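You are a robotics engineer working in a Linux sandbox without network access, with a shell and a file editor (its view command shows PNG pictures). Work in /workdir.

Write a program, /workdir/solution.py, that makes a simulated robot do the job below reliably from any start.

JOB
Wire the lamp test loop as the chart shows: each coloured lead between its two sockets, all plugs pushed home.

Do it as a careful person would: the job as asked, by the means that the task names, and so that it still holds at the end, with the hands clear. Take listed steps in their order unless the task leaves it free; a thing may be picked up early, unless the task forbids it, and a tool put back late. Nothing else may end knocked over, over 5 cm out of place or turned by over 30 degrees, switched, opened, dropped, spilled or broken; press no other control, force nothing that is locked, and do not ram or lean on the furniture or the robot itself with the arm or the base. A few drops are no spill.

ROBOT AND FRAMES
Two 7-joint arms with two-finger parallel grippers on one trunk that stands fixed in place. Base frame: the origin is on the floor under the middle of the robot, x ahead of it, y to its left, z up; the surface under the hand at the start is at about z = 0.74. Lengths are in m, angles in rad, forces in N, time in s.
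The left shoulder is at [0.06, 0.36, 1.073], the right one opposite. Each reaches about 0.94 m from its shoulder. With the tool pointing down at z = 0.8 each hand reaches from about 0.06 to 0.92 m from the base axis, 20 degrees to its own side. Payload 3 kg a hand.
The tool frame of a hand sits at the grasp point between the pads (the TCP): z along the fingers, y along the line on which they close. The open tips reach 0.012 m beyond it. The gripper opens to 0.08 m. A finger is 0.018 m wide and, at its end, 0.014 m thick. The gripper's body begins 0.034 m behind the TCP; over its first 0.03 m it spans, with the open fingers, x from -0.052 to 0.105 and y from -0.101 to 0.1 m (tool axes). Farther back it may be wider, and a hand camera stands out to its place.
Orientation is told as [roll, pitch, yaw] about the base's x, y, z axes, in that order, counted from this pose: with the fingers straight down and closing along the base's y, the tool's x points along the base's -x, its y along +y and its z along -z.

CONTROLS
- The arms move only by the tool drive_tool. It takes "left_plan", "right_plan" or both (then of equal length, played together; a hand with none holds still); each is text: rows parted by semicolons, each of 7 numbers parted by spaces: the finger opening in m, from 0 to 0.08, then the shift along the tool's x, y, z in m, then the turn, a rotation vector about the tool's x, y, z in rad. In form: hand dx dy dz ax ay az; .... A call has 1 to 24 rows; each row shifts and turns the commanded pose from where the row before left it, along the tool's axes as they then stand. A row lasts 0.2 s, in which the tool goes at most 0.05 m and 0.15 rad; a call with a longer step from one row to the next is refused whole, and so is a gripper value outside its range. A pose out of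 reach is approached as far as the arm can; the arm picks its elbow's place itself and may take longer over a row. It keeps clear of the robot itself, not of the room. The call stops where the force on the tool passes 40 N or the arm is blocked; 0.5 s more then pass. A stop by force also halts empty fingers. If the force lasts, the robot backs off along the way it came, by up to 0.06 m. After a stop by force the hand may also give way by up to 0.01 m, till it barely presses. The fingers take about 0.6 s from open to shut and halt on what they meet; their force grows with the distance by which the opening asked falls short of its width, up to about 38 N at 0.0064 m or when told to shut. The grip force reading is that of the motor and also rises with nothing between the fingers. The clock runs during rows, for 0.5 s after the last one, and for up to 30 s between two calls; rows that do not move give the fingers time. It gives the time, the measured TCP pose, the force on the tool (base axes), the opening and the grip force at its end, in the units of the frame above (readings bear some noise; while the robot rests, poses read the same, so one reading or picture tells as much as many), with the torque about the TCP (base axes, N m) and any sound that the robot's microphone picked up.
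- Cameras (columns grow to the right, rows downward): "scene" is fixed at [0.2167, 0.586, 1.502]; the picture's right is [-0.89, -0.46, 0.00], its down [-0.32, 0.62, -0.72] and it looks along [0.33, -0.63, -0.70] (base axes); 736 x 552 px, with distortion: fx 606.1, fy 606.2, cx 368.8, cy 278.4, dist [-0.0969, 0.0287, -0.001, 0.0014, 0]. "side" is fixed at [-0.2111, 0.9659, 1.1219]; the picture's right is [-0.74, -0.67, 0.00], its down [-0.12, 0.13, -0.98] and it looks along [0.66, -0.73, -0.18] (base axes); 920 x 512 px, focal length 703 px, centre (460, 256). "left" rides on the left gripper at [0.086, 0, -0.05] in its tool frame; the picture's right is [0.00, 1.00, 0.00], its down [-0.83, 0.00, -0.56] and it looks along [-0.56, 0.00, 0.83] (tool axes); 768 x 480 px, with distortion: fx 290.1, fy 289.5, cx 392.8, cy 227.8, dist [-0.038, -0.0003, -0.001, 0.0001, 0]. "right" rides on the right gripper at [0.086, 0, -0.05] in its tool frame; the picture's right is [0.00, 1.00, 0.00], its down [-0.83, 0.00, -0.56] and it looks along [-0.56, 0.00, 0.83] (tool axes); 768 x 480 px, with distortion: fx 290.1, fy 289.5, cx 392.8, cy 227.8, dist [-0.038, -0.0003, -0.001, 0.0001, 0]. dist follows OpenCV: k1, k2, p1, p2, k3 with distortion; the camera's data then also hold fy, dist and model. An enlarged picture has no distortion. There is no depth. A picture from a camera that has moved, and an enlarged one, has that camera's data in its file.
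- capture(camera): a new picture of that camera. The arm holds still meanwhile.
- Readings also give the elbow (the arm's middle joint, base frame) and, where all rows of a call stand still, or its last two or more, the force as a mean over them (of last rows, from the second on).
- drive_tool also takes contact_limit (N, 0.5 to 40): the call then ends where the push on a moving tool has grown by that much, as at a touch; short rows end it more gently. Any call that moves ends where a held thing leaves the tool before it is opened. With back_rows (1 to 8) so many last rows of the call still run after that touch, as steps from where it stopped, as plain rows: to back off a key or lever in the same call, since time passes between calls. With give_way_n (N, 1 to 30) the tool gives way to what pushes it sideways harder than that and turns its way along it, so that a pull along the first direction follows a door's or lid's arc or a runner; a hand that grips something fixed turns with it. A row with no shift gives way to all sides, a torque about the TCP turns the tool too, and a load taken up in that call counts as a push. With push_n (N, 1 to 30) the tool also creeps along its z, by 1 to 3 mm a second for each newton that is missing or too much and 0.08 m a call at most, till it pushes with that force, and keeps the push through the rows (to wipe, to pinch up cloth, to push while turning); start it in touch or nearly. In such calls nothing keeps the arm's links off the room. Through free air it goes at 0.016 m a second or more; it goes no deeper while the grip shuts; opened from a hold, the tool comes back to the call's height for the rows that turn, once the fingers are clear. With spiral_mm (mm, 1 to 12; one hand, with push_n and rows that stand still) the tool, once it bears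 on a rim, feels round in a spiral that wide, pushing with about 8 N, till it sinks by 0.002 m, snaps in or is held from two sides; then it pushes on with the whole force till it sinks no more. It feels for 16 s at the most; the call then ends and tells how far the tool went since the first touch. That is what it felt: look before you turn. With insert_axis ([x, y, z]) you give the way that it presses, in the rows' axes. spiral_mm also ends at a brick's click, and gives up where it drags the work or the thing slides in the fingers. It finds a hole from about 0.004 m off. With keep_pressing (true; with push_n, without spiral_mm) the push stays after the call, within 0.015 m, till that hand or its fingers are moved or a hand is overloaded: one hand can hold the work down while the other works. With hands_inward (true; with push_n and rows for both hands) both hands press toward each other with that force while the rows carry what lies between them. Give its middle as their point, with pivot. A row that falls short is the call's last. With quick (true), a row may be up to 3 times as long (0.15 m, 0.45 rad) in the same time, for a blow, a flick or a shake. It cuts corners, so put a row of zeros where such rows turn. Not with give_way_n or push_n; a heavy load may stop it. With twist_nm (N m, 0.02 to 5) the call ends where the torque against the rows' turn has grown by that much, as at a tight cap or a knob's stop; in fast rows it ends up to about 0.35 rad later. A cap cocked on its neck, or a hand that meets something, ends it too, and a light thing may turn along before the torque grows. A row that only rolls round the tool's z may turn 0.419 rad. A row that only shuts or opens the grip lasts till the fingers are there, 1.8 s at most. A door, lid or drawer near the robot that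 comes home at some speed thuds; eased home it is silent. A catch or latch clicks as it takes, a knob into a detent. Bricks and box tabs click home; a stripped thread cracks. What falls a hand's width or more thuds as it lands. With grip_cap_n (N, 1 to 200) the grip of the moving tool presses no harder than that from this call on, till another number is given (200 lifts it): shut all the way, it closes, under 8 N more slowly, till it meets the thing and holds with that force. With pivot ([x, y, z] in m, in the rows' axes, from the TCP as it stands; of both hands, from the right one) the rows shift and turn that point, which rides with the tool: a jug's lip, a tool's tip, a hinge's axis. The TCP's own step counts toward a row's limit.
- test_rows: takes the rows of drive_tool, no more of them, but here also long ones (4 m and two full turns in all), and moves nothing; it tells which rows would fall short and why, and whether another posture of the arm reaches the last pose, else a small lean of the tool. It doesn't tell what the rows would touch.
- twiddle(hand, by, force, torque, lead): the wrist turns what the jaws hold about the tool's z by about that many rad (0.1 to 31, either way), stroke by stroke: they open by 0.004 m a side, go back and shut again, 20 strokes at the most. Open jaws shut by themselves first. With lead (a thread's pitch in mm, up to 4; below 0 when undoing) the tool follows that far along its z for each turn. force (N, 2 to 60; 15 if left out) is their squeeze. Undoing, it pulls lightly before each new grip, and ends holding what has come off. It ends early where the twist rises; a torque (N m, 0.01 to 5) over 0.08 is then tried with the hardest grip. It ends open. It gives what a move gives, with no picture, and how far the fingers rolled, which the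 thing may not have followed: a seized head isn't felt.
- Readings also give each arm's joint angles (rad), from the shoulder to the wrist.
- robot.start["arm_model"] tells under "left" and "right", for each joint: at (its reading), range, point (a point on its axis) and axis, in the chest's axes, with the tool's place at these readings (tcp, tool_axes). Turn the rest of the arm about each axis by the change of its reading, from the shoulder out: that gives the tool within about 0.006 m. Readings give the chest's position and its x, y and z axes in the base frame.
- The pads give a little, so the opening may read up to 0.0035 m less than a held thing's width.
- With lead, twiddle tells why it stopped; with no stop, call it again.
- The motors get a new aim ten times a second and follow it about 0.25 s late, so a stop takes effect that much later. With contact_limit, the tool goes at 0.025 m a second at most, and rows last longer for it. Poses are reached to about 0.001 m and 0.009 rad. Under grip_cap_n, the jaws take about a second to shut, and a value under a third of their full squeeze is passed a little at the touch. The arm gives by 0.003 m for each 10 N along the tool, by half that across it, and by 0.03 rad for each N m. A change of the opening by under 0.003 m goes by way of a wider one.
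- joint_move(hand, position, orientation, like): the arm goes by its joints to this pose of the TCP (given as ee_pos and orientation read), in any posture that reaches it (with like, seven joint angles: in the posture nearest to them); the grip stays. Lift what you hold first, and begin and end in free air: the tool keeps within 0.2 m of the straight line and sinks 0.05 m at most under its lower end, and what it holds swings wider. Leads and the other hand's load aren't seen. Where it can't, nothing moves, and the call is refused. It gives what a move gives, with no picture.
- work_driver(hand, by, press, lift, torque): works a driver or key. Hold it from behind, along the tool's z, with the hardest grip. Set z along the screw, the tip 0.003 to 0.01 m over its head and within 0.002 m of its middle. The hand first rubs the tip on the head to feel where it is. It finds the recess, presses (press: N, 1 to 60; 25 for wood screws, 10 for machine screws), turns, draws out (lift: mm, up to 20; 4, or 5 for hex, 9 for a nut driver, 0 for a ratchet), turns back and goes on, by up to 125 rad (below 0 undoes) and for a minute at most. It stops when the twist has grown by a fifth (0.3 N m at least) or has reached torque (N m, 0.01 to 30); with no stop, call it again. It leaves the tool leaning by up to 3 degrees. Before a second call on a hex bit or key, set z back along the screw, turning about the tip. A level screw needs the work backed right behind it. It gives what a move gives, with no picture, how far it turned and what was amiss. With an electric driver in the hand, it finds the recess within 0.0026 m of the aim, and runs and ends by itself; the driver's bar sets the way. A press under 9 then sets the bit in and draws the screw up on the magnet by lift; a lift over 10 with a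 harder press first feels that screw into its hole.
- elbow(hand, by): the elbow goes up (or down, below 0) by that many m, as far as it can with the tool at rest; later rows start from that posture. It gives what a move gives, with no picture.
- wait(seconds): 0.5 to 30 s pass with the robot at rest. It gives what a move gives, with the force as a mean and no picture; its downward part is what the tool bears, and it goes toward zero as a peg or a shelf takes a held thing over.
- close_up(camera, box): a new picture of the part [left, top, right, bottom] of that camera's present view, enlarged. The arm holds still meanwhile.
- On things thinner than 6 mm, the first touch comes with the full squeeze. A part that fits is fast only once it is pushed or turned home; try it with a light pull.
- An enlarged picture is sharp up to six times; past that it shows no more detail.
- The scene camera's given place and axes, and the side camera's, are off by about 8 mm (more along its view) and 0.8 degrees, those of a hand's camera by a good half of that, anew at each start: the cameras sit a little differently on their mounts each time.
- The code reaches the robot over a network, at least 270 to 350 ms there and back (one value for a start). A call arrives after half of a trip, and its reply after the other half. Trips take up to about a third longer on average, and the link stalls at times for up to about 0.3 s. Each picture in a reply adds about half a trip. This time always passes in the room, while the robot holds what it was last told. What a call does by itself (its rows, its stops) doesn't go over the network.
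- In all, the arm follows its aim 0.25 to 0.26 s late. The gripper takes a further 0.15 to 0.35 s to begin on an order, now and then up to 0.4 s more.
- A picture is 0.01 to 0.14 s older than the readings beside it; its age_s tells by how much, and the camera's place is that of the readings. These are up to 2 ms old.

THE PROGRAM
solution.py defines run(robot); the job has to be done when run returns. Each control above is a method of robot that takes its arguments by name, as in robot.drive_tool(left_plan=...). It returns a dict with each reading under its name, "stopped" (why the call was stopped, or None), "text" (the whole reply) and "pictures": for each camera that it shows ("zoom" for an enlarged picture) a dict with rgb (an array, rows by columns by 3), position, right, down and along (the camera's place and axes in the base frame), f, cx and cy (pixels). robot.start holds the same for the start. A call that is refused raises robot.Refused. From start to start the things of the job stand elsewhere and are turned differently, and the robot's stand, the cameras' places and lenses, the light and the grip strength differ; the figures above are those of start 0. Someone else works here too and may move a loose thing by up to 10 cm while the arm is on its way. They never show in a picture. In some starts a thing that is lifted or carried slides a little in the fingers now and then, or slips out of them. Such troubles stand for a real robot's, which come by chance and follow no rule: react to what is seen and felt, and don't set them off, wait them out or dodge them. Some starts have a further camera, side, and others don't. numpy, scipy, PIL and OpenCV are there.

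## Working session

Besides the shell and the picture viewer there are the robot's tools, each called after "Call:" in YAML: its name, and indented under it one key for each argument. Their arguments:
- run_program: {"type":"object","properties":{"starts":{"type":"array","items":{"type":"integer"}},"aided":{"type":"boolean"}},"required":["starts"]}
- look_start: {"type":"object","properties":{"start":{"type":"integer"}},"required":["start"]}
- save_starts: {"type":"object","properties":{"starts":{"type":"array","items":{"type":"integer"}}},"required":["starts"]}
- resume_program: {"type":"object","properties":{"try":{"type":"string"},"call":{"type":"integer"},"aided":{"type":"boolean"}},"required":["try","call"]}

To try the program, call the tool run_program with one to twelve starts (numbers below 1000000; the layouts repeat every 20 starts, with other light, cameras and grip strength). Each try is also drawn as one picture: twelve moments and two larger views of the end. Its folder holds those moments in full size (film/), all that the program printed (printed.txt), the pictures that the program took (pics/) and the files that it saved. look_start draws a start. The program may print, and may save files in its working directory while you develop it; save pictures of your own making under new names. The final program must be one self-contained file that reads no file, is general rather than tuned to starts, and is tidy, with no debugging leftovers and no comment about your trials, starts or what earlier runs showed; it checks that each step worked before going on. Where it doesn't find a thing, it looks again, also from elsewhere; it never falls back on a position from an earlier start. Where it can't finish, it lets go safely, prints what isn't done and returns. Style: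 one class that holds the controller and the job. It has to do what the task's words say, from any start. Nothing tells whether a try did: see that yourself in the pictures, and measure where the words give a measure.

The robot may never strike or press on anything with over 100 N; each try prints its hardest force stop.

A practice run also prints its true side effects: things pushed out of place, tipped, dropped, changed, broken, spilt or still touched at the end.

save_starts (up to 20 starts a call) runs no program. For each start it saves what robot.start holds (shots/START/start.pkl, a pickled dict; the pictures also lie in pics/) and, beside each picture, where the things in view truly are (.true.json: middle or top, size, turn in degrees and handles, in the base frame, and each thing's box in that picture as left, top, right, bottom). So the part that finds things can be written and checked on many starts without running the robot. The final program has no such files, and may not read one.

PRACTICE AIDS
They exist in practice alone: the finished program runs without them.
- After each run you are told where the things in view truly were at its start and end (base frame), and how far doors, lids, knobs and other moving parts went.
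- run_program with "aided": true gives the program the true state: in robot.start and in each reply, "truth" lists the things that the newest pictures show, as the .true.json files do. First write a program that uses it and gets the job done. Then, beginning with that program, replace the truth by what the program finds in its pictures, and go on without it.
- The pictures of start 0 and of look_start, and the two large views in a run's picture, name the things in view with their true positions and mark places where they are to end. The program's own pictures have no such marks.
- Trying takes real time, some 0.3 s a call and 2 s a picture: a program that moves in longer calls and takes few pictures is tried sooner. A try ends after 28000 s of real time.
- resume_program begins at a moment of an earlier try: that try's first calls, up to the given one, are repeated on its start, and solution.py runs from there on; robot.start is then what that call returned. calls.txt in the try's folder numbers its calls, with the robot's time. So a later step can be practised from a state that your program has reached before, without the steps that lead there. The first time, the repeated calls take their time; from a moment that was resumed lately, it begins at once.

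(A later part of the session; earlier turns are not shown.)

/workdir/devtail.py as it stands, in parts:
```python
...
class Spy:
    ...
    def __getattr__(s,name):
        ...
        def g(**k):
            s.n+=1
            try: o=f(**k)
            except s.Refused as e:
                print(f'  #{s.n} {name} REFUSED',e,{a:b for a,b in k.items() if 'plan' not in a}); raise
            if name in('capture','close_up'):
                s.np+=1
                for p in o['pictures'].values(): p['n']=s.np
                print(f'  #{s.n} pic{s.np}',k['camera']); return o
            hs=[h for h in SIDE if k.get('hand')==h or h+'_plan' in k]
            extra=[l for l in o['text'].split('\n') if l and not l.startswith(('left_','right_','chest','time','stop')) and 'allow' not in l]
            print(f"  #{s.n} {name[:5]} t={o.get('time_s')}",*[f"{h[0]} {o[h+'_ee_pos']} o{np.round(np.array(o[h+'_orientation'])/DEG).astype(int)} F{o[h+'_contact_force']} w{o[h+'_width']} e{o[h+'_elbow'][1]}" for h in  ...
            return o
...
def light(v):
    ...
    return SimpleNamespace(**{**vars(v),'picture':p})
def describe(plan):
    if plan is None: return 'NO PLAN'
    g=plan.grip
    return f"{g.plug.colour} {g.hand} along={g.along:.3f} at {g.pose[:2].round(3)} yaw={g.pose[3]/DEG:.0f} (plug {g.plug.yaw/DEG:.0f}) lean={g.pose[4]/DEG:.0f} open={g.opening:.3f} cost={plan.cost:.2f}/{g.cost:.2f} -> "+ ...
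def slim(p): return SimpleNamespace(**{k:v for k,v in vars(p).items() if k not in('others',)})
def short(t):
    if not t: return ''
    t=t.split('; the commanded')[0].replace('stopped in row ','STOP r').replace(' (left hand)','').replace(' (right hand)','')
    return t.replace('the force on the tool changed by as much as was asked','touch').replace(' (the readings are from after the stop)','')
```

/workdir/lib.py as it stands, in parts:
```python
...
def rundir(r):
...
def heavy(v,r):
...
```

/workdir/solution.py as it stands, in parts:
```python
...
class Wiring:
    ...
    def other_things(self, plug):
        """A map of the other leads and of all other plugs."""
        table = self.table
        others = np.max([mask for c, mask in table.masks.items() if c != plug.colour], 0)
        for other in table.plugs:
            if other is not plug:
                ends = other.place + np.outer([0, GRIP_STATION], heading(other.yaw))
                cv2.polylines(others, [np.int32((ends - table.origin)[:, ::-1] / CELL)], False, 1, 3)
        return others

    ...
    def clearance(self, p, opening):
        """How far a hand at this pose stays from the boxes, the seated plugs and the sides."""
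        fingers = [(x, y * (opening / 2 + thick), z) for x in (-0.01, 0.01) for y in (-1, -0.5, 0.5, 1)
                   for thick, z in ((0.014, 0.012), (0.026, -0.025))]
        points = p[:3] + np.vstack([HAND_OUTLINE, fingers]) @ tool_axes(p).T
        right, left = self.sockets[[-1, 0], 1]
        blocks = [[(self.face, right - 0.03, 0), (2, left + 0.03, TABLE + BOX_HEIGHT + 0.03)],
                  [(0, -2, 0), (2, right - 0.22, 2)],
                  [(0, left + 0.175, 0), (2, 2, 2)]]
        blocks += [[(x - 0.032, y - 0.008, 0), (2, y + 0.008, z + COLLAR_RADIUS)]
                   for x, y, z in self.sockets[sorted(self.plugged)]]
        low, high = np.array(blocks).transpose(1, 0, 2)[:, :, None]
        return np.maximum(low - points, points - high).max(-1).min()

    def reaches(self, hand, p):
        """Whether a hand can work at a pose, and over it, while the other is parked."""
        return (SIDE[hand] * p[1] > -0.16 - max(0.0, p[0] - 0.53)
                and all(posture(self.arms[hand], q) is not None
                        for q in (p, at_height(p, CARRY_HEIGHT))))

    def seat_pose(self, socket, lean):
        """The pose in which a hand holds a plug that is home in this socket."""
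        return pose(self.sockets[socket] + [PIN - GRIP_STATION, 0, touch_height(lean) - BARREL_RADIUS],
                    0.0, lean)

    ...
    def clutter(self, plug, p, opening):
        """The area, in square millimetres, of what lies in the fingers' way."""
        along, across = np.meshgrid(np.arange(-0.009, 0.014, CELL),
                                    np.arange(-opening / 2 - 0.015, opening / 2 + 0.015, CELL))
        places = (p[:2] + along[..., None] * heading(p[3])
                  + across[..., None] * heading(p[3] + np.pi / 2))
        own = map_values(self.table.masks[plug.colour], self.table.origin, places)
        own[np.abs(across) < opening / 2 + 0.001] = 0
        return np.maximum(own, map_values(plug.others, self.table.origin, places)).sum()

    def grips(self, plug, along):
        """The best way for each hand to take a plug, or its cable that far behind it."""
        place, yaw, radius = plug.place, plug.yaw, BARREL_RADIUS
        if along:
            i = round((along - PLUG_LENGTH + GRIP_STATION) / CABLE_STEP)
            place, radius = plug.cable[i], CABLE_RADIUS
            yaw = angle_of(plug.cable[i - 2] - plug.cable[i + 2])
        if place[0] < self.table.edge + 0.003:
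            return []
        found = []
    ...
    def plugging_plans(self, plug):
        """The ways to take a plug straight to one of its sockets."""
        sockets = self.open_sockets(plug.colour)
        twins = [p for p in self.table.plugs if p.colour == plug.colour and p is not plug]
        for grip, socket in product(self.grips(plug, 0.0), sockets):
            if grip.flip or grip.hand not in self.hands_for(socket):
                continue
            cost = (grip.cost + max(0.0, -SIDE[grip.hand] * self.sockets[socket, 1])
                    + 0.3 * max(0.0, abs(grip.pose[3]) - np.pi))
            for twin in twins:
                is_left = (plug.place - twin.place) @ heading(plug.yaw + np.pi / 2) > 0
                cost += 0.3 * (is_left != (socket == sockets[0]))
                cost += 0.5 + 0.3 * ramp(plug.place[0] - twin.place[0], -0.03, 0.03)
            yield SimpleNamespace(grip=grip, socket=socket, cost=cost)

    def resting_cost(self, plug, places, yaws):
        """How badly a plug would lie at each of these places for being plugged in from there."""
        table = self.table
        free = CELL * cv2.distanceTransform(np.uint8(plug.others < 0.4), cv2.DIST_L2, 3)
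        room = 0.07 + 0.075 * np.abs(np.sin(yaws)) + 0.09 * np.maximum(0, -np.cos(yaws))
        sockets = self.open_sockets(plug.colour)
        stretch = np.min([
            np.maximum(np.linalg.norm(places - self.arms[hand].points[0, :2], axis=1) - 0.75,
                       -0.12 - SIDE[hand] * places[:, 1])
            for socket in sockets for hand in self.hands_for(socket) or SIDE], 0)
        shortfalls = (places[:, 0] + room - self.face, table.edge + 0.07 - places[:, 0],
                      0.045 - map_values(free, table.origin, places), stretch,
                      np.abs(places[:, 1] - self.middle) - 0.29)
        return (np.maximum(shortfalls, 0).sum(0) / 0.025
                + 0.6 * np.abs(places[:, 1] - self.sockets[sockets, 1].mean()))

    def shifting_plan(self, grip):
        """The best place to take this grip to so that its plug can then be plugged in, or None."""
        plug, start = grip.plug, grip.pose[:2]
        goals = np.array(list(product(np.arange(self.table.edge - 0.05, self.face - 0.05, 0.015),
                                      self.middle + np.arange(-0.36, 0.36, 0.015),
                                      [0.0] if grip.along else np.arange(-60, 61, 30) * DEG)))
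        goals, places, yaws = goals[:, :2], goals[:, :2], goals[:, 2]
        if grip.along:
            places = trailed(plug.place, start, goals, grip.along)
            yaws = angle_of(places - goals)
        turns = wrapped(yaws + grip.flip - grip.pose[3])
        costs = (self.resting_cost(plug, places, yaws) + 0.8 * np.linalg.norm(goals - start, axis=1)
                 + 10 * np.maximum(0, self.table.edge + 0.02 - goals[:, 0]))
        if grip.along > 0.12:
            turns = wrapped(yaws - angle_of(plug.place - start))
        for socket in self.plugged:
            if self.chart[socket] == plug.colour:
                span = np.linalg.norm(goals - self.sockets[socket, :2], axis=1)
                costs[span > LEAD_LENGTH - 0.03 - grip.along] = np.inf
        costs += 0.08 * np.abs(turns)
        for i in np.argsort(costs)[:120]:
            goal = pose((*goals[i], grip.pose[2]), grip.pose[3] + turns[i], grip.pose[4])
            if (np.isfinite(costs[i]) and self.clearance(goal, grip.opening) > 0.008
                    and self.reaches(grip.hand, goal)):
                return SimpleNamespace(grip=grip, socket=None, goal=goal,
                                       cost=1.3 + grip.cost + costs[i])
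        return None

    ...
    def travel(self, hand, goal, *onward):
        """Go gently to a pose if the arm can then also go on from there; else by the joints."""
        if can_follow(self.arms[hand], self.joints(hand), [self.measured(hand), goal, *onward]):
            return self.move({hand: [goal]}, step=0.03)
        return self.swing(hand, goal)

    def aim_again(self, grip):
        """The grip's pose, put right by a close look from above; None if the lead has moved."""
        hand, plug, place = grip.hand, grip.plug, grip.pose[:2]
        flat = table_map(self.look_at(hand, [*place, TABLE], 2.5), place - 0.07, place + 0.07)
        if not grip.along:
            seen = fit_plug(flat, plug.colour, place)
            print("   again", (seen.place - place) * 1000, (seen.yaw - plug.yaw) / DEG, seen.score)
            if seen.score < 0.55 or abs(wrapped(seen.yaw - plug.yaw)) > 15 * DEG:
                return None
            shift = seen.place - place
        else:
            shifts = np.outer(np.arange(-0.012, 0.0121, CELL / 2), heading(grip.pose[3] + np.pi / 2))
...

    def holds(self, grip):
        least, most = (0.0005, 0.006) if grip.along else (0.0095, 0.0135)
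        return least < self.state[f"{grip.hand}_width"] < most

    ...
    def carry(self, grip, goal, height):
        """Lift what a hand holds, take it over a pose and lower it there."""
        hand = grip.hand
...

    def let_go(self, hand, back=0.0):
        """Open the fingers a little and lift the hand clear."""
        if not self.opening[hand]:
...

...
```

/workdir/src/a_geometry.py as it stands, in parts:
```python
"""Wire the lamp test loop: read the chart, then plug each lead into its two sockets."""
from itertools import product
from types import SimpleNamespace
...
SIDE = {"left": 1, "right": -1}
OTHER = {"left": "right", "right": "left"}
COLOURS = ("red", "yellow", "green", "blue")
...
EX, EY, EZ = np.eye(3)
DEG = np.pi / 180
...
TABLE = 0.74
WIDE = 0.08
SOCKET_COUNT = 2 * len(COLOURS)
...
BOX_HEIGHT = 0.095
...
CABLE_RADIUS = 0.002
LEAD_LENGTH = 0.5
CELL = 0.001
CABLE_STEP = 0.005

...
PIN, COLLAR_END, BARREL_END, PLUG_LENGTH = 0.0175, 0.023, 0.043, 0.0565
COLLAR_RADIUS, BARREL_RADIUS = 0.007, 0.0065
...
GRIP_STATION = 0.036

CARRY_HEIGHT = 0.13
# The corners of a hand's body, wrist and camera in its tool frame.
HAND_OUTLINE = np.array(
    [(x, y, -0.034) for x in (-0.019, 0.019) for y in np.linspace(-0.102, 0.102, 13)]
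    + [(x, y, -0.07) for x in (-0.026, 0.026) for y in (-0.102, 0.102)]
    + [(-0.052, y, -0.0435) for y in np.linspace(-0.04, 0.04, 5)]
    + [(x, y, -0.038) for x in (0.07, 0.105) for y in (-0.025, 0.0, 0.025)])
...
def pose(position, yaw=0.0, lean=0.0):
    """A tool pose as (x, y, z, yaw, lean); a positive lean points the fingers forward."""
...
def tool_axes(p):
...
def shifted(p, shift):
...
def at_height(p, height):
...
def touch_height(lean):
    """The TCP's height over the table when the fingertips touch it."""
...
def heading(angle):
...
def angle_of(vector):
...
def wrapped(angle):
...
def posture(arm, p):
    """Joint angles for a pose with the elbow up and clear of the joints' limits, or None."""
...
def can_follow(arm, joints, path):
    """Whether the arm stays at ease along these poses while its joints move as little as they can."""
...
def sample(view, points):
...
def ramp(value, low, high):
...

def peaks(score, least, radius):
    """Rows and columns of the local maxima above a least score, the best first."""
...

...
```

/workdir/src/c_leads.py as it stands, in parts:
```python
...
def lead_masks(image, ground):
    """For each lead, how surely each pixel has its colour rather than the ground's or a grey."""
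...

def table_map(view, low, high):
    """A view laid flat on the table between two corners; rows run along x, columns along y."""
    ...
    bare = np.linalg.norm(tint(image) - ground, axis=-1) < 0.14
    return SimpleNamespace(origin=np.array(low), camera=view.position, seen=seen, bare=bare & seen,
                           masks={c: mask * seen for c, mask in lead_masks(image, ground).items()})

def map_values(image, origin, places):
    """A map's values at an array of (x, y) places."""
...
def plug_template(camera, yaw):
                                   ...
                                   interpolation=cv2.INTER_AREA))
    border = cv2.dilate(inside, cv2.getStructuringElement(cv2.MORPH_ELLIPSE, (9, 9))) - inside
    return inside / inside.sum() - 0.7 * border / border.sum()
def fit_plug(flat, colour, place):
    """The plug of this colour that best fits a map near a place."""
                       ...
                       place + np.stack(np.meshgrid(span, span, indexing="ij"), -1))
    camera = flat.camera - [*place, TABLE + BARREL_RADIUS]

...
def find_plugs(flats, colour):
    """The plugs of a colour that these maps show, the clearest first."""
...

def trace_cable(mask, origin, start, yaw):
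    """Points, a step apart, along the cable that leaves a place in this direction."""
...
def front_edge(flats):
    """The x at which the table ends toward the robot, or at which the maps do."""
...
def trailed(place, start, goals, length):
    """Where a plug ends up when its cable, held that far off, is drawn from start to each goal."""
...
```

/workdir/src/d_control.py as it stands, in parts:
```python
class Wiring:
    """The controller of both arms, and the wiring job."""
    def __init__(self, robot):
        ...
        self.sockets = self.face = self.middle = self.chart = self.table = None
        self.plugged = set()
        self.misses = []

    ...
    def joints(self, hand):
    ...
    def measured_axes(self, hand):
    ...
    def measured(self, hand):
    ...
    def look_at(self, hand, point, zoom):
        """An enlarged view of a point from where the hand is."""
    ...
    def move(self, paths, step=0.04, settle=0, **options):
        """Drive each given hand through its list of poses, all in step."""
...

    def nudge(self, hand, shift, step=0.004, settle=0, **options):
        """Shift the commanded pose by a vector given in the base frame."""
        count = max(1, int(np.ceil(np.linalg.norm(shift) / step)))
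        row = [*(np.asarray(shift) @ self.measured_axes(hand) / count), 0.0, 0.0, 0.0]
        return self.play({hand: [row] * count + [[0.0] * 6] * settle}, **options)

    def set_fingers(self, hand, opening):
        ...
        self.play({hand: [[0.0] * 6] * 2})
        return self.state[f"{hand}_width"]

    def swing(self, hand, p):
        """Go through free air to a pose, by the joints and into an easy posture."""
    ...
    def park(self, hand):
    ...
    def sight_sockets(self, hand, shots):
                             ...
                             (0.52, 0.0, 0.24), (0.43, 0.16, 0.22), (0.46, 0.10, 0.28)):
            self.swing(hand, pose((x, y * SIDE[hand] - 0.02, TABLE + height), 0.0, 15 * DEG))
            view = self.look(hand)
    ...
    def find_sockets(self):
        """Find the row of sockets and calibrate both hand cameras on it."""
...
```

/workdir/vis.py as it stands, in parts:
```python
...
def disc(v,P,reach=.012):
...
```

View /workdir/tmp/m.png

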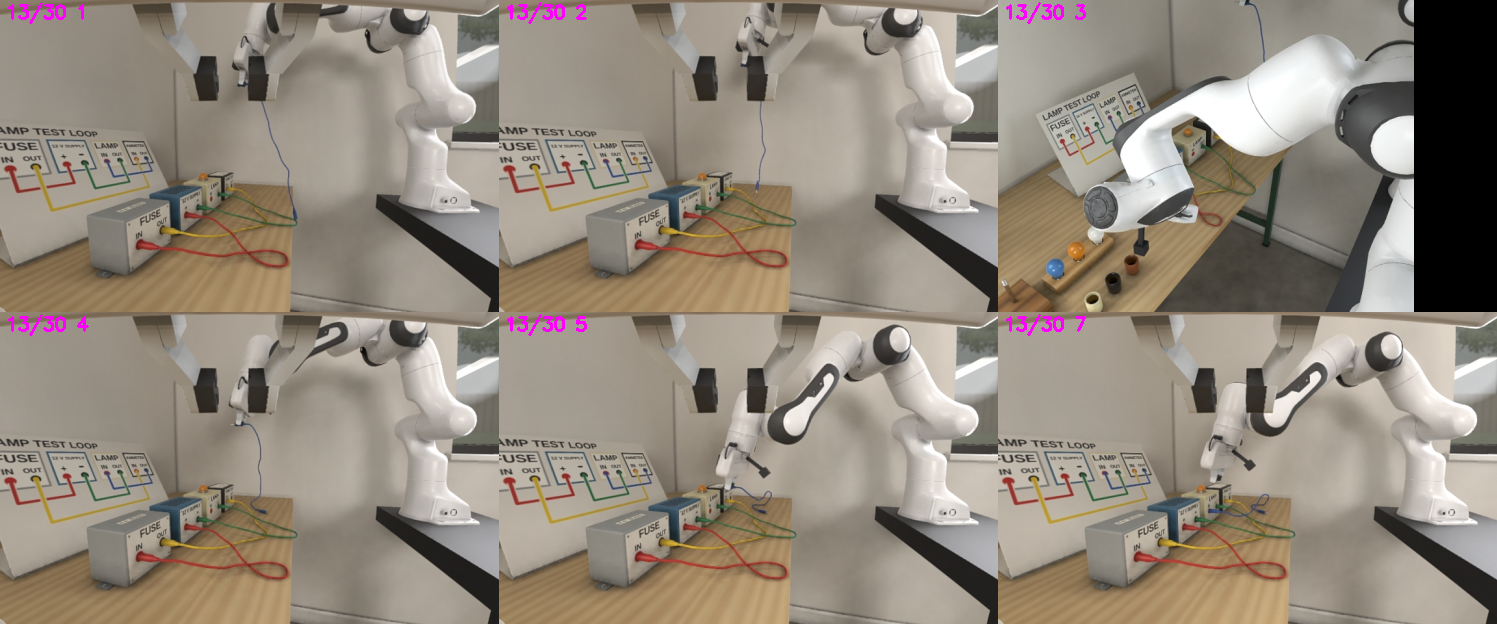

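```bash
cd /workdir && cp -r src tmp/src_v1 && python3 - <<'E'
import re
def sub(f,a,b,n=1):
    s=open(f).read(); assert s.count(a)>=1,(f,a); open(f,'w').write(s.replace(a,b))
sub('src/a_geometry.py','CARRY_HEIGHT = 0.13\n','CARRY_HEIGHT = 0.13\nHANG_HEIGHT = LEAD_LENGTH + 0.05\nLEAN = 15 * DEG\nSTEP_LIMIT = 40\n')
sub('src/a_geometry.py','LEAD_LENGTH = 0.5\n','LEAD_LENGTH = 0.5\nSTIFF_LENGTH = 0.07\n')
sub('src/c_leads.py','''def table_map(view, low, high):''','''def bridged(mask, masks):
    """A lead's mask with the gaps filled where another lead crosses it."""
    crossers = np.max([other for other in masks.values() if other is not mask], 0)
    closed = cv2.morphologyEx(mask, cv2.MORPH_CLOSE, disc(19))
    return np.maximum(mask, np.minimum(closed, cv2.dilate(crossers, disc(5))))


def table_map(view, low, high):''')
sub('src/c_leads.py','''    return SimpleNamespace(origin=np.array(low), camera=view.position, seen=seen, bare=bare & seen,
                           masks={c: mask * seen for c, mask in lead_masks(image, ground).items()})''','''    masks = {colour: mask * seen for colour, mask in lead_masks(image, ground).items()}
    return SimpleNamespace(view=view, origin=np.array(low), ground=ground, seen=seen,
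                           bare=bare & seen, masks={c: bridged(masks[c], masks) for c in COLOURS})''')
sub('src/c_leads.py','flat.camera -','flat.view.position -')
sub('src/c_leads.py','cv2.getStructuringElement(cv2.MORPH_ELLIPSE, (9, 9))','disc(9)')
sub('src/a_geometry.py','def peaks(','''def disc(width):
    return cv2.getStructuringElement(cv2.MORPH_ELLIPSE, (width, width))


def peaks(''')
sub('src/c_leads.py','def trace_cable(','''def shows_seated(flat, socket, colour):
    """Whether a view shows a plug of this colour standing out of a socket, right up to it."""
    stations = np.linspace(COLLAR_END, BARREL_END, 8) - PIN
    back = socket - np.outer(stations, EX) + 0.7 * BARREL_RADIUS * EZ
    return lead_masks(sample(flat.view, back[None]), flat.ground)[colour].mean() > 0.6


def trace_cable(''')
sub('src/d_control.py','''        self.plugged = set()
        self.misses = []''','''        self.snapped, self.plugged = set(), set()
        self.tries = []''')
sub('src/d_control.py','''    def nudge(self, hand, shift, step=0.004, settle=0, **options):
        """Shift the commanded pose by a vector given in the base frame."""
        count = max(1, int(np.ceil(np.linalg.norm(shift) / step)))
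        row = [*(np.asarray(shift) @ self.measured_axes(hand) / count), 0.0, 0.0, 0.0]
        return self.play({hand: [row] * count + [[0.0] * 6] * settle}, **options)''','''    def nudge(self, hand, shift, step=0.004, settle=0, ease=False, **options):
        """Shift the commanded pose by a vector in the base frame; eased, it ends slowly."""
        count = max(1, int(np.ceil(np.linalg.norm(shift) / step)))
        shares = -np.diff(np.linspace(1, 0, count + 1) ** (2 if ease else 1))
        row = [*(np.asarray(shift) @ self.measured_axes(hand)), 0.0, 0.0, 0.0]
        return self.play({hand: np.outer([*shares, *[0.0] * settle], row)}, **options)''')
sub('src/d_control.py','TABLE + height), 0.0, 15 * DEG))','TABLE + height), 0.0, LEAN))')
E
cat > src/e_job.py <<'E'

    # ------------------------------------------------------------ leads on the table

    def sockets_of(self, colour):
        return [k for k, name in enumerate(self.chart) if name == colour]

    def open_sockets(self, colour):
        return [k for k in self.sockets_of(colour) if k not in self.plugged]

    def loose_plugs(self, colour):
        return [plug for plug in self.table.plugs if plug.colour == colour]

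    def survey(self, back, aside):
        """Look down with both hands: check the seated plugs, find the loose ones and their cables."""
        views = self.side_by_side(self.face - back, self.middle + aside, 0.215, 0.0, -21 * DEG)
        low = np.array([self.face - 0.31, self.sockets[-1, 1] - 0.18])
        high = np.array([self.face, self.sockets[0, 1] + 0.18])
        flats = [table_map(view, low, high) for view in views.values()]
        masks = {colour: np.maximum(*(flat.masks[colour] for flat in flats)) for colour in COLOURS}
        self.plugged = {k for k in self.snapped
                        if any(shows_seated(flat, self.sockets[k], self.chart[k]) for flat in flats)}
        plugs = []
        for colour in COLOURS:
            count = len(self.open_sockets(colour))
            found = find_plugs(flats, colour) if count else []
            plugs += [plug for plug in found if plug.place[0] < self.face - 0.005][:count]
        for plug in plugs:
            tail = plug.place - (PLUG_LENGTH - GRIP_STATION) * heading(plug.yaw)
            plug.cable = trace_cable(masks[plug.colour], low, tail, plug.yaw + np.pi)
        self.table = SimpleNamespace(origin=low, masks=masks, plugs=plugs, edge=front_edge(flats))
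        for plug in plugs:
            plug.others = self.other_things(plug)
            plug.free = CELL * cv2.distanceTransform(np.uint8(plug.others < 0.4), cv2.DIST_L2, 3)

    def other_things(self, plug):
        """A map of the other leads and of all other plugs."""
        table = self.table
        others = np.max([mask for c, mask in table.masks.items() if c != plug.colour], 0)
        for other in table.plugs:
            if other is not plug:
                ends = other.place + np.outer([0, GRIP_STATION], heading(other.yaw))
                cv2.polylines(others, [np.int32((ends - table.origin)[:, ::-1] / CELL)], False, 1, 3)
        return others

    # ------------------------------------------------------------ planning

    def clearance(self, p, opening):
        """How far a hand at this pose stays from the boxes, the seated plugs and the sides."""
        fingers = [(x, y * (opening / 2 + thick), z) for x in (-0.01, 0.01) for y in (-1, -0.5, 0.5, 1)
                   for thick, z in ((0.014, 0.012), (0.026, -0.025))]
        points = p[:3] + np.vstack([HAND_OUTLINE, fingers]) @ tool_axes(p).T
        right, left = self.sockets[[-1, 0], 1]
        blocks = [[(self.face, right - 0.03, 0), (2, left + 0.03, TABLE + BOX_HEIGHT + 0.03)],
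                  [(0, -2, 0), (2, right - 0.22, 2)],
                  [(0, left + 0.175, 0), (2, 2, 2)]]
        blocks += [[(x - 0.032, y - 0.008, 0), (2, y + 0.008, z + COLLAR_RADIUS)]
                   for x, y, z in self.sockets[sorted(self.plugged)]]
        low, high = np.array(blocks).transpose(1, 0, 2)[:, :, None]
        return np.maximum(low - points, points - high).max(-1).min()

    def reaches(self, hand, p):
        """Whether a hand can work at a pose, and over it, while the other is parked."""
        return (SIDE[hand] * p[1] > -0.16 - max(0.0, p[0] - 0.53)
                and all(posture(self.arms[hand], q) is not None
                        for q in (p, at_height(p, CARRY_HEIGHT))))

    def seat_pose(self, socket, lean=LEAN):
        """The pose in which a hand holds a plug that is home in this socket."""
        return pose(self.sockets[socket] + [PIN - GRIP_STATION, 0, touch_height(lean) - BARREL_RADIUS],
                    0.0, lean)

    @cache
    def hands_for(self, socket):
        seat = self.seat_pose(socket)
        return [hand for hand in SIDE
                if all(self.reaches(hand, shifted(seat, back * EX)) for back in (0.005, -0.05))]

    def wear(self, place):
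        """The cost that earlier grips at this place add to another one."""
        return sum(cost for tried, cost in self.tries if np.linalg.norm(place - tried) < 0.015)

    def clutter(self, plug, p, opening):
        """The area, in square millimetres, of what lies in the fingers' way."""
        along, across = np.meshgrid(np.arange(-0.009, 0.014, CELL),
                                    np.arange(-opening / 2 - 0.015, opening / 2 + 0.015, CELL))
        places = (p[:2] + along[..., None] * heading(p[3])
                  + across[..., None] * heading(p[3] + np.pi / 2))
        own = map_values(self.table.masks[plug.colour], self.table.origin, places)
        own[np.abs(across) < opening / 2 + 0.001] = 0
        return np.maximum(own, map_values(plug.others, self.table.origin, places)).sum()

    def grips(self, plug, along, most_skew, flips=(0.0, np.pi)):
        """The best way for each hand to take a plug, or its cable that far behind it."""
        place, yaw, radius = plug.place, plug.yaw, BARREL_RADIUS
        if along:
            i = round((along - PLUG_LENGTH + GRIP_STATION) / CABLE_STEP)
            place, radius = plug.cable[i], CABLE_RADIUS
            yaw = angle_of(plug.cable[i - 2] - plug.cable[i + 2])
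        if place[0] < self.table.edge + 0.003:
            return []
        found = []
        for flip, skew, lean, play in product(flips, np.arange(-most_skew, most_skew + 1, 8) * DEG,
                                              (LEAN, 20 * DEG), (0.006, 0.003)):
            p = pose((*place, TABLE + touch_height(lean)), yaw + flip + skew, lean)
            opening = 2 * (radius / np.cos(skew) + 0.012 * abs(np.tan(skew)) + play)
            if self.clearance(p, opening) > 0.005:
                clutter = self.clutter(plug, p, opening)
                cost = ((0.4 if along else 1.0) * skew ** 2 + 0.5 * lean - 15 * play + 0.05 * flip
                        + 3 * ramp(clutter, 4, 20) + clutter / 100 + self.wear(place))
                found.append(SimpleNamespace(plug=plug, along=along, pose=p, opening=opening,
                                             skew=skew, cost=cost))
        grips = []
        for hand, side in SIDE.items():
            easiest = angle_of(place - self.arms[hand].points[0, :2]) - side * np.pi / 4
            for grip in sorted(found, key=lambda grip: grip.cost)[:32]:
                p = pose(grip.pose[:3], easiest + wrapped(grip.pose[3] - easiest), grip.pose[4])
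                if self.reaches(hand, p):
                    cost = grip.cost + max(0.0, -side * place[1])
                    grips.append(SimpleNamespace(**{**vars(grip), "hand": hand, "pose": p, "cost": cost}))
                    break
        return grips

    def covering_cost(self, socket):
        """How much a cable from this socket would lie in the way of other leads' loose plugs."""
        return sum((1 - ramp(abs(plug.place[1] - self.sockets[socket, 1]), 0.03, 0.06))
                   * (0.8 - 0.6 * ramp(self.face - plug.place[0], 0.08, 0.14))
                   for plug in self.table.plugs if plug.colour != self.chart[socket])

    def plugging_plans(self, plug):
        """The ways to take a plug straight to one of its sockets."""
        sockets = self.open_sockets(plug.colour)
        twins = [twin for twin in self.loose_plugs(plug.colour) if twin is not plug]
        for grip, socket in product(self.grips(plug, 0.0, 40, flips=[0.0]), sockets):
            if grip.hand not in self.hands_for(socket):
                continue
            cost = (grip.cost + 2.5 * ramp(abs(grip.skew) / DEG, 24, 40) + self.covering_cost(socket)
                    + max(0.0, -SIDE[grip.hand] * self.sockets[socket, 1])
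                    + 0.3 * max(0.0, abs(grip.pose[3]) - np.pi))
            for twin in twins:
                is_left = (plug.place - twin.place) @ heading(plug.yaw + np.pi / 2) > 0
                may_fall = 0.3 + 3 * (1 - ramp(twin.place[0] - self.table.edge, 0.04, 0.10))
                cost += 0.5 * (is_left != (socket == sockets[0]))
                cost += may_fall * ramp(plug.place[0] - twin.place[0], -0.01, 0.03)
            yield SimpleNamespace(act=self.plug_in, grip=grip, socket=socket, cost=cost)

    def resting_cost(self, grip, places, yaws):
        """How badly a plug would lie at each of these places for being plugged in from there."""
        plug, table, doubt = grip.plug, self.table, 0.15 * grip.along
        outline = (HAND_OUTLINE @ tool_axes(pose(EZ, 0.0, LEAN)).T)[:, :2]
        room = (heading(-yaws) @ outline.T).max(1)
        free = np.min([map_values(plug.free, table.origin, places + aside * heading(yaws + np.pi / 2))
                       for aside in (-0.018, 0.018)], 0)
        sockets = self.open_sockets(plug.colour)
        stretch = np.min([
            np.maximum(np.linalg.norm(places - self.arms[hand].points[0, :2], axis=1) - 0.75,
                       -0.13 - SIDE[hand] * places[:, 1])
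            for socket in sockets for hand in self.hands_for(socket) or SIDE], 0)
        shortfalls = (places[:, 0] + room + 0.015 + doubt - self.face,
                      table.edge + 0.06 + 2 * doubt - places[:, 0], 0.022 + doubt - free, stretch,
                      np.abs(places[:, 1] - self.middle) - 0.30)
        return (np.maximum(shortfalls, 0).sum(0) / 0.02
                + 0.4 * np.abs(places[:, 1] - self.sockets[sockets, 1].mean()))

    def shifting_plan(self, grip):
        """The best place to take this grip to so that its plug can then be plugged in, or None."""
        plug, start = grip.plug, grip.pose[:2]
        goals = np.array(list(product(np.arange(self.table.edge - 0.03, self.face - 0.05, 0.012),
                                      self.middle + np.arange(-0.36, 0.36, 0.012))))
        places, yaws, turns = after_shift(plug, start, goals, grip.along)
        ways = np.linalg.norm(goals - start, axis=1)
        costs = (self.resting_cost(grip, places, yaws) + 2 * ways + 0.2 * np.abs(turns)
                 + 20 * np.maximum(0, self.table.edge + 0.04 - goals[:, 0]))
        costs[ways < 0.025] = np.inf
        for socket in self.plugged.intersection(self.sockets_of(plug.colour)):
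            span = np.linalg.norm(goals - self.sockets[socket, :2], axis=1)
            costs[span > LEAD_LENGTH - 0.05 - grip.along] = np.inf
        for i in np.argsort(costs)[:120]:
            goal = pose((*goals[i], grip.pose[2]), grip.pose[3] - grip.skew + turns[i], grip.pose[4])
            if (np.isfinite(costs[i]) and self.clearance(goal, 0.03) > 0.008
                    and self.reaches(grip.hand, goal)):
                return SimpleNamespace(act=self.shift_lead, grip=grip, goal=goal,
                                       cost=1.0 + 5 * grip.along + grip.cost + costs[i])
        return None

    def drawing_plans(self, socket):
        """The ways to draw a plug from this socket and lay its lead out afresh."""
        seat = self.seat_pose(socket)
        for hand, aside in product(self.hands_for(socket), (-0.22, -0.15, 0.15, 0.22)):
            top = at_height(shifted(seat, [-0.05, aside, 0]), HANG_HEIGHT)
            outward = abs(top[1] - self.middle)
            if outward < 0.35 and self.reaches(hand, top):
                grip = SimpleNamespace(plug=None, along=0.0, pose=seat, opening=0.025, hand=hand)
                cost = (5 + (socket in self.plugged) + 3 * self.wear(seat[:2]) - outward
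                        - SIDE[hand] * top[1])
                yield SimpleNamespace(act=self.lay_afresh, grip=grip, socket=socket, top=top, cost=cost)

    def lead_plans(self, colour):
        """The ways to bring one lead a step further."""
        plugs = self.loose_plugs(colour)
        plans = [plan for plug in plugs for plan in self.plugging_plans(plug)]
        for along, plug in product((0.0, *np.arange(0.035, 0.3, 0.015)), plugs):
            if any(plan.cost < 1.2 + 5 * along for plan in plans):
                return plans
            if not along or along < CABLE_STEP * (len(plug.cable) + 1):
                grips = self.grips(plug, along, 64 if along else 48)
                plans += filter(None, map(self.shifting_plan, grips))
        return plans + [plan for socket in self.snapped.intersection(self.sockets_of(colour))
                        for plan in self.drawing_plans(socket)]

    def delay(self, colour):
        """How well a lead can wait: those begun come first, then those close to the boxes."""
        gaps = [self.face - plug.place[0] for plug in self.loose_plugs(colour)]
        if len(self.open_sockets(colour)) == 1 or not gaps:
            return 0.0
        return 1.0 + 2.5 * ramp(min(gaps), 0.06, 0.13) + 4 * min(gaps)

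    def best_plan(self):
        plans = [(plan.cost + self.delay(colour), plan) for colour in COLOURS
                 if self.open_sockets(colour) for plan in self.lead_plans(colour)]
        return min(plans, key=lambda pair: pair[0])[1] if plans else None

    # ------------------------------------------------------------ handling

    def travel(self, hand, goal, *onward):
        """Go gently to a pose if the arm can then also go on from there; else by the joints."""
        if can_follow(self.arms[hand], self.joints(hand), [self.measured(hand), goal, *onward]):
            return self.move({hand: [goal]}, step=0.03)
        return self.swing(hand, goal)

    def aim_again(self, grip):
        """The grip's pose, put right by a close look from above; None if the lead has moved."""
        hand, plug, place = grip.hand, grip.plug, grip.pose[:2]
        flat = table_map(self.look_at(hand, [*place, TABLE], 2.5), place - 0.07, place + 0.07)
        if not grip.along:
            seen = fit_plug(flat, plug.colour, place)
            if seen.score < 0.55 or abs(wrapped(seen.yaw - plug.yaw)) > 15 * DEG:
                return None
            shift = seen.place - place
        else:
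            across = heading(grip.pose[3] - grip.skew + np.pi / 2)
            shifts = np.outer(np.arange(-0.012, 0.0121, CELL / 2), across)
            ridge = cv2.GaussianBlur(flat.masks[plug.colour], None, 2)
            values = map_values(ridge, flat.origin, place + shifts)
            if values.max() < 0.3:
                return None
            shift = shifts[np.argmax(values - 20 * np.linalg.norm(shifts, axis=1))]
        goal = shifted(grip.pose, [*shift, 0])
        return goal if self.clearance(goal, grip.opening) > 0.002 else None

    def holds(self, grip):
        least, most = (0.0005, 0.006) if grip.along else (0.0095, 0.0135)
        return least < self.state[f"{grip.hand}_width"] < most

    def take(self, grip):
        """Shut a hand on a plug or cable, and note how much too high it came to rest."""
        hand = grip.hand
        if not (self.park(OTHER[hand]) and self.swing(hand, at_height(grip.pose, CARRY_HEIGHT))):
            return False
        goal = self.aim_again(grip) if grip.plug else grip.pose
        if goal is None:
            return False
        self.opening[hand] = grip.opening
        care = {"contact_limit": 8} if self.clearance(goal, WIDE) < 0.012 else {}
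        if not self.move({hand: [at_height(goal, CARRY_HEIGHT), shifted(goal, 0.016 * EZ)]},
                         step=0.015, settle=1, **care):
            return False
        self.nudge(hand, goal[:3] - self.measured(hand)[:3], step=0.0025, ease=True, contact_limit=4)
        self.set_fingers(hand, 0.0)
        grip.rise = self.measured(hand)[2] - goal[2]
        return self.holds(grip)

    def carry(self, grip, goal):
        """Lift what a hand holds, take it over a pose and lower it there."""
        hand = grip.hand
        return (self.move({hand: [at_height(self.measured(hand), CARRY_HEIGHT)]}, step=0.02)
                and self.travel(hand, at_height(goal, CARRY_HEIGHT), goal) and self.holds(grip)
                and self.move({hand: [goal]}, step=0.015, settle=2) and self.holds(grip))

    def shift_lead(self, plan):
        """Take the held plug or cable to a better place, low over the table if the way is free."""
        grip, hand = plan.grip, plan.grip.hand
        start, goal = self.measured(hand), shifted(plan.goal, 0.004 * EZ)
        path = [start, shifted(start, 0.015 * EZ), pose(goal[:3] + 0.011 * EZ, *start[3:]),
                shifted(goal, 0.011 * EZ), goal]
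        poses = np.vstack([np.linspace(a, b, 12) for a, b in zip(path[1:3], path[2:])])
        if (grip.along < STIFF_LENGTH and min(self.clearance(p, 0.012) for p in poses) > 0.001
                and map_values(grip.plug.free, self.table.origin, poses[:, :2]).min() > 0.02
                and can_follow(self.arms[hand], self.joints(hand), path)):
            return self.move({hand: path[1:]}, step=0.012, settle=2)
        return self.carry(grip, shifted(goal, 0.004 * EZ))

    def heard_snap(self):
        return "snap" in self.state["text"]

    def plug_in(self, plan):
        """Carry the held plug to its socket and push it in until it snaps home."""
        hand = plan.grip.hand
        seat = shifted(self.seat_pose(plan.socket, plan.grip.pose[4]), plan.grip.rise * EZ)
        before = shifted(seat, -(PIN + 0.012) * EX)
        if not self.carry(plan.grip, shifted(before, -0.02 * EX)):
            return False
        self.nudge(hand, before[:3] - self.measured(hand)[:3], step=0.01, settle=2)
        self.nudge(hand, (seat[:3] - self.measured(hand)[:3]) * [0, 1, 1])
        self.nudge(hand, (PIN + 0.014) * EX, step=0.002, contact_limit=6)
        if not self.heard_snap() and self.measured(hand)[0] < seat[0] - 0.010:
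            axis = (EX @ self.measured_axes(hand)).tolist()
            self.play({hand: np.zeros((4, 6))}, push_n=18, spiral_mm=5, insert_axis=axis)
        if not self.heard_snap() and self.measured(hand)[0] > seat[0] - 0.010:
            self.nudge(hand, (seat[0] + 0.008 - self.measured(hand)[0]) * EX, step=0.001,
                       contact_limit=20)
        if self.heard_snap():
            self.snapped.add(plan.socket)
        return self.heard_snap()

    def lay_afresh(self, plan):
        """Draw the held plug, lift its lead till a loose end hangs free, lay it down and plug in."""
        hand = plan.grip.hand
        self.nudge(hand, -0.04 * EX, step=0.003)
        if self.plugged.isdisjoint(set(self.sockets_of(self.chart[plan.socket])) - {plan.socket}):
            low = at_height(self.measured(hand), CARRY_HEIGHT)
            self.move({hand: [low, plan.top]}, settle=5, contact_limit=5)
            self.move({hand: [low]}, step=0.015)
        return self.holds(plan.grip) and self.plug_in(plan)

    def put_down(self, hand):
        """Lower what a hand may still hold in the air to the table, away from boxes and edge."""
        here = self.measured(hand)
        rest = TABLE + touch_height(here[4]) + 0.008
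        if not self.opening[hand] and self.state[f"{hand}_width"] > 0.0005 and here[2] > rest + 0.01:
            over = pose((np.clip(here[0], self.table.edge + 0.08, self.face - 0.125), *here[1:3]),
                        *here[3:])
            self.move({hand: [over]}, step=0.01)
            self.move({hand: [at_height(over, rest - TABLE)]}, contact_limit=8)

    def let_go(self, hand):
        """Open the fingers a little and lift the hand clear."""
        if not self.opening[hand]:
            self.set_fingers(hand, min(WIDE, self.state[f"{hand}_width"] + 0.014))
        here = self.measured(hand)
        if here[2] < TABLE + CARRY_HEIGHT - 0.01:
            clear = shifted(here, [-0.008 * (here[0] > self.face - 0.03), 0, 0.03])
            self.move({hand: [clear, at_height(clear, CARRY_HEIGHT + 0.02)]}, step=0.02)

    # ------------------------------------------------------------ the job

    def next_plan(self):
        """Look the table over, again from elsewhere if a plug isn't seen, and choose a step."""
        for back, aside in ((0.10, 0.0), (0.15, 0.08), (0.07, -0.06)):
            self.survey(back, aside)
            plan = self.best_plan()
            if len(self.plugged) == SOCKET_COUNT or (plan and plan.grip.plug):
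                break
        return plan

    def carry_out(self, plan):
        grip = plan.grip
        self.snapped.discard(getattr(plan, "socket", None))
        worked = self.take(grip) and plan.act(plan)
        self.tries.append((grip.pose[:2], 0.3 if worked else 0.7))
        if not worked:
            self.put_down(grip.hand)
        self.let_go(grip.hand)

    def wire(self):
        """Do the job; returns what is left undone, or None."""
        if not self.find_sockets():
            return "the sockets were not found, so no lead is plugged in"
        if not self.read_chart():
            return "the chart could not be read, so no lead is plugged in"
        while (plan := self.next_plan()) and len(self.tries) < STEP_LIMIT:
            self.carry_out(plan)
        missing = [f"the {colour} lead is not in socket {k + 1} from the left"
                   for k, colour in enumerate(self.chart) if k not in self.plugged]
        return "; ".join(missing) or None

    def run(self):
        try:
            undone = self.wire()
        except self.robot.Refused as refusal:
            undone = f"{SOCKET_COUNT - len(self.snapped)} plugs are not in; a call was refused: {refusal}"
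        for hand in SIDE:
            self.put_down(hand)
            self.let_go(hand)
            self.park(hand)
        print(f"Not done: {undone}." if undone else "All four leads are plugged in as the chart shows.")
E
sed -i 's/^from itertools import product/from functools import cache\nfrom itertools import product/' src/a_geometry.py
python3 - <<'E'
s=open('/workdir/src/c_leads.py').read()
s=s.rstrip('\n')+'''


def after_shift(plug, start, goals, along):
    """A plug's place and yaw, and the cable's turn, once a grip that far behind it is at each goal."""
    ahead = plug.place - start
    if along > STIFF_LENGTH:
        places = trailed(plug.place, start, goals, along)
        yaws = angle_of(places - goals)
        return places, yaws, wrapped(yaws - angle_of(ahead))
    turns = np.arctan((goals - start) @ heading(plug.yaw + np.pi / 2) / (0.4 * LEAD_LENGTH))
    return goals + np.linalg.norm(ahead) * heading(angle_of(ahead) + turns), plug.yaw + turns, turns
'''
open('/workdir/src/c_leads.py','w').write(s)
s=open('/workdir/devtail.py').read()
a=s.index('def describe'); b=s.index('def short')
s=s[:a]+'''def describe(plan):
    if plan is None: return 'NO PLAN'
    g=plan.grip
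    if g.plug is None: return f"AFRESH {g.hand} socket {plan.socket} top {plan.top[:3].round(3)} cost={plan.cost:.2f}"
    return f"{g.plug.colour} {g.hand[0]} al={g.along:.3f} at {g.pose[:2].round(3)} yaw={g.pose[3]/DEG:.0f} sk={g.skew/DEG:.0f} l={g.pose[4]/DEG:.0f} c={plan.cost:.2f}/{g.cost:.2f} -> "+(f"socket {plan.socket}" if hasattr(plan,'socket') else f"{plan.goal[:2].round(3)} yaw={plan.goal[3]/DEG:.0f}")
def slim(p): return SimpleNamespace(**{k:v for k,v in vars(p).items() if k not in('others','free')})
'''+s[b:]+'''
class Dev(Wiring):
    def __init__(s,r):
        super().__init__(r); st=dict(r.start); st['pictures']={c:{k:v for k,v in p.items() if k!='rgb'} for c,p in st['pictures'].items()}
        s.D={'steps':[],'start':st}
    def side_by_side(s,*a): s.views=super().side_by_side(*a); return s.views
    def read_chart(s):
        s.D.update(sockets=s.sockets,mounts=s.mounts,n0=s.robot.np); r=super().read_chart(); print('CHART',s.chart,round(s.face,4),round(s.middle,4)); return r
    def survey(s,*a):
        super().survey(*a)
        s.D['steps'].append(dict(views={h:light(v) for h,v in s.views.items()},plugs=[slim(p) for p in s.table.plugs],plugged=set(s.plugged),snapped=set(s.snapped),tries=list(s.tries),call=s.robot.n,grip=None))
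        if s.plugged!=s.snapped: print('UNSEEN',s.snapped-s.plugged)
    def aim_again(s,g):
        r=super().aim_again(g); print('   again',None if r is None else ((r-g.pose)[:2]*1000).round(1)); return r
    def carry_out(s,plan):
        super().carry_out(plan); miss=s.tries[-1][1]>.5
        print(f"STEP {len(s.D['steps'])-1}",describe(plan),'MISS' if miss else '')
        s.D['steps'][-1].update(grip=plan.grip.pose,goal=s.sockets[plan.socket] if hasattr(plan,'socket') else plan.goal,miss=miss)
    def run(s):
        try: super().run()
        except Exception: traceback.print_exc(file=__import__('sys').stdout)
        pickle.dump(s.D,open('log.pkl','wb'))
        print(' '*2600); print('RESULT',len(s.tries),'steps',sum(c>.5 for _,c in s.tries),'misses',sorted(s.plugged))
'''
open('/workdir/devtail.py','w').write(s)
open('/workdir/tail_dev.py','w').write('def run(robot): Dev(Spy(robot)).run()\n')
E
cat > off.py <<'E'
# off.py run/start step ... : offline survey + plans
import sys,time
from solution import *
from lib import *
class R: pass
def offline(r,i):
    D=pickle.load(open(rundir(r)+'/log.pkl','rb')); st=D['steps'][i]
    rb=R(); rb.start=D.get('start') or pickle.load(open(f'shots/{int(r.split("/")[1])%20}/start.pkl','rb'))
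    w=Wiring(rb); S=w.sockets=D['sockets']; w.face=S[:,0].min(); w.middle=S[:,1].mean(); w.chart=['red','yellow','red','green','blue','green','yellow','blue']
    w.snapped=set(st.get('snapped',st['plugged'])); w.tries=st.get('tries',[]); w.mounts=D['mounts']
    w.views={h:heavy(v,r) for h,v in st['views'].items()}; w.side_by_side=lambda *a: w.views
    w.survey(0,0); return w
if __name__=='__main__':
  for k in sys.argv[1:]:
    if '/' in k: r=k; continue
    w=offline(r,int(k)); t=time.time(); print(r,k,'face',round(w.face,3),'plugs',len(w.table.plugs),'unseen',w.snapped-w.plugged)
    for c in COLOURS:
        if w.open_sockets(c): print(f'   +{w.delay(c):.2f}',describe(min(w.lead_plans(c),key=lambda p:p.cost,default=None)))
    print('   t',round(time.time()-t,1))
E
bash build.sh tail_dev.py; python3 -V; python3 off.py 9/30 0 5 15 17 18 9/20 0 6 8 9/33 0 6 8
```

```text
Python 3.13.15
9/30 0 face 0.785 plugs 8 unseen set()
   +1.12 red r al=0.035 at [ 0.706 -0.162] yaw=39 sk=-40 l=15 c=1.81/0.24 -> [ 0.658 -0.024] yaw=97
   +4.22 yellow r al=0.000 at [0.562 0.08 ] yaw=-80 sk=0 l=15 c=0.12/0.12 -> socket 6
   +4.03 green r al=0.000 at [ 0.609 -0.053] yaw=80 sk=0 l=15 c=0.04/0.04 -> socket 3
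   +1.08 blue l al=0.065 at [0.725 0.181] yaw=-44 sk=40 l=20 c=2.07/0.28 -> [0.646 0.072] yaw=-102
   t 3.5
9/30 5 face 0.785 plugs 4 unseen set()
   +1.12 red r al=0.155 at [ 0.685 -0.279] yaw=59 sk=-16 l=15 c=2.61/0.07 -> [ 0.574 -0.408] yaw=55
   +1.08 blue l al=0.080 at [0.723 0.197] yaw=-53 sk=24 l=15 c=2.67/0.11 -> [0.562 0.096] yaw=27
   t 5.2
9/30 15 face 0.785 plugs 2 unseen set()
   +1.07 blue l al=0.110 at [0.715 0.226] yaw=-75 sk=0 l=15 c=4.03/0.04 -> [ 0.598 -0.06 ] yaw=68
   t 2.8
9/30 17 face 0.785 plugs 2 unseen set()
   +4.34 blue l al=0.000 at [0.575 0.023] yaw=68 sk=0 l=15 c=1.21/0.04 -> [0.598 0.036] yaw=63
   t 0.1
9/30 18 face 0.785 plugs 0 unseen set()
   +0.00 AFRESH right socket 4 top [ 0.717 -0.324  1.29 ] cost=5.41
   t 0.0
9/20 0 face 0.634 plugs 8 unseen set()
   +1.48 red l al=0.000 at [ 0.525 -0.101] yaw=84 sk=0 l=15 c=0.14/0.14 -> socket 0
   +4.20 yellow l al=0.000 at [0.414 0.085] yaw=-96 sk=0 l=15 c=0.54/0.04 -> socket 1
   +4.23 green r al=0.000 at [ 0.451 -0.099] yaw=76 sk=0 l=15 c=1.11/0.04 -> [ 0.458 -0.07 ] yaw=76
   +1.16 blue l al=0.035 at [0.545 0.046] yaw=-50 sk=32 l=20 c=1.57/0.21 -> [0.506 0.038] yaw=-93
   t 0.3
9/20 6 face 0.634 plugs 3 unseen {0, 1, 2, 4, 6}
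   +1.15 red l al=0.155 at [ 0.455 -0.035] yaw=-55 sk=-8 l=15 c=2.95/0.10 -> [0.422 0.194] yaw=-95
   +0.00 AFRESH right socket 6 top [ 0.566 -0.352  1.29 ] cost=4.31
   +0.00 NO PLAN
   +1.17 blue l al=0.035 at [0.545 0.046] yaw=-50 sk=32 l=20 c=1.57/0.21 -> [0.506 0.038] yaw=-93
   t 1.1
9/20 8 face 0.634 plugs 3 unseen {0, 1, 2, 3, 4, 6}
   +0.00 AFRESH left socket 2 top [0.566 0.314 1.29 ] cost=4.36
   +4.20 yellow l al=0.000 at [0.458 0.17 ] yaw=-170 sk=0 l=15 c=4.20/4.20 -> socket 1
   +0.00 AFRESH left socket 3 top [0.566 0.254 1.29 ] cost=4.48
   +1.17 AFRESH right socket 4 top [ 0.566 -0.274  1.29 ] cost=4.46
   t 1.3
9/33 0 face 0.634 plugs 8 unseen set()
   +2.11 red l al=0.000 at [ 0.552 -0.124] yaw=38 sk=-16 l=15 c=1.09/0.29 -> socket 0
   +4.20 yellow r al=0.000 at [0.417 0.06 ] yaw=-76 sk=0 l=15 c=0.10/0.10 -> socket 6
   +1.21 green l al=0.000 at [0.546 0.023] yaw=46 sk=-8 l=15 c=0.41/0.06 -> socket 3
   +1.12 blue l al=0.035 at [0.561 0.154] yaw=-36 sk=56 l=15 c=1.88/0.43 -> [0.506 0.158] yaw=-107
   t 0.4
9/33 6 face 0.634 plugs 3 unseen set()
   +0.00 red l al=0.140 at [ 0.444 -0.086] yaw=73 sk=-56 l=15 c=3.89/1.09 -> [0.494 0.338] yaw=79
   +1.12 blue l al=0.125 at [0.564 0.244] yaw=-57 sk=32 l=15 c=2.41/0.17 -> [0.422 0.302] yaw=-42
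   t 1.5
9/33 8 face 0.634 plugs 2 unseen set()
   +1.12 blue l al=0.140 at [0.562 0.263] yaw=-65 sk=16 l=15 c=4.34/0.07 -> [0.422 0.278] yaw=-34
   t 1.8
```

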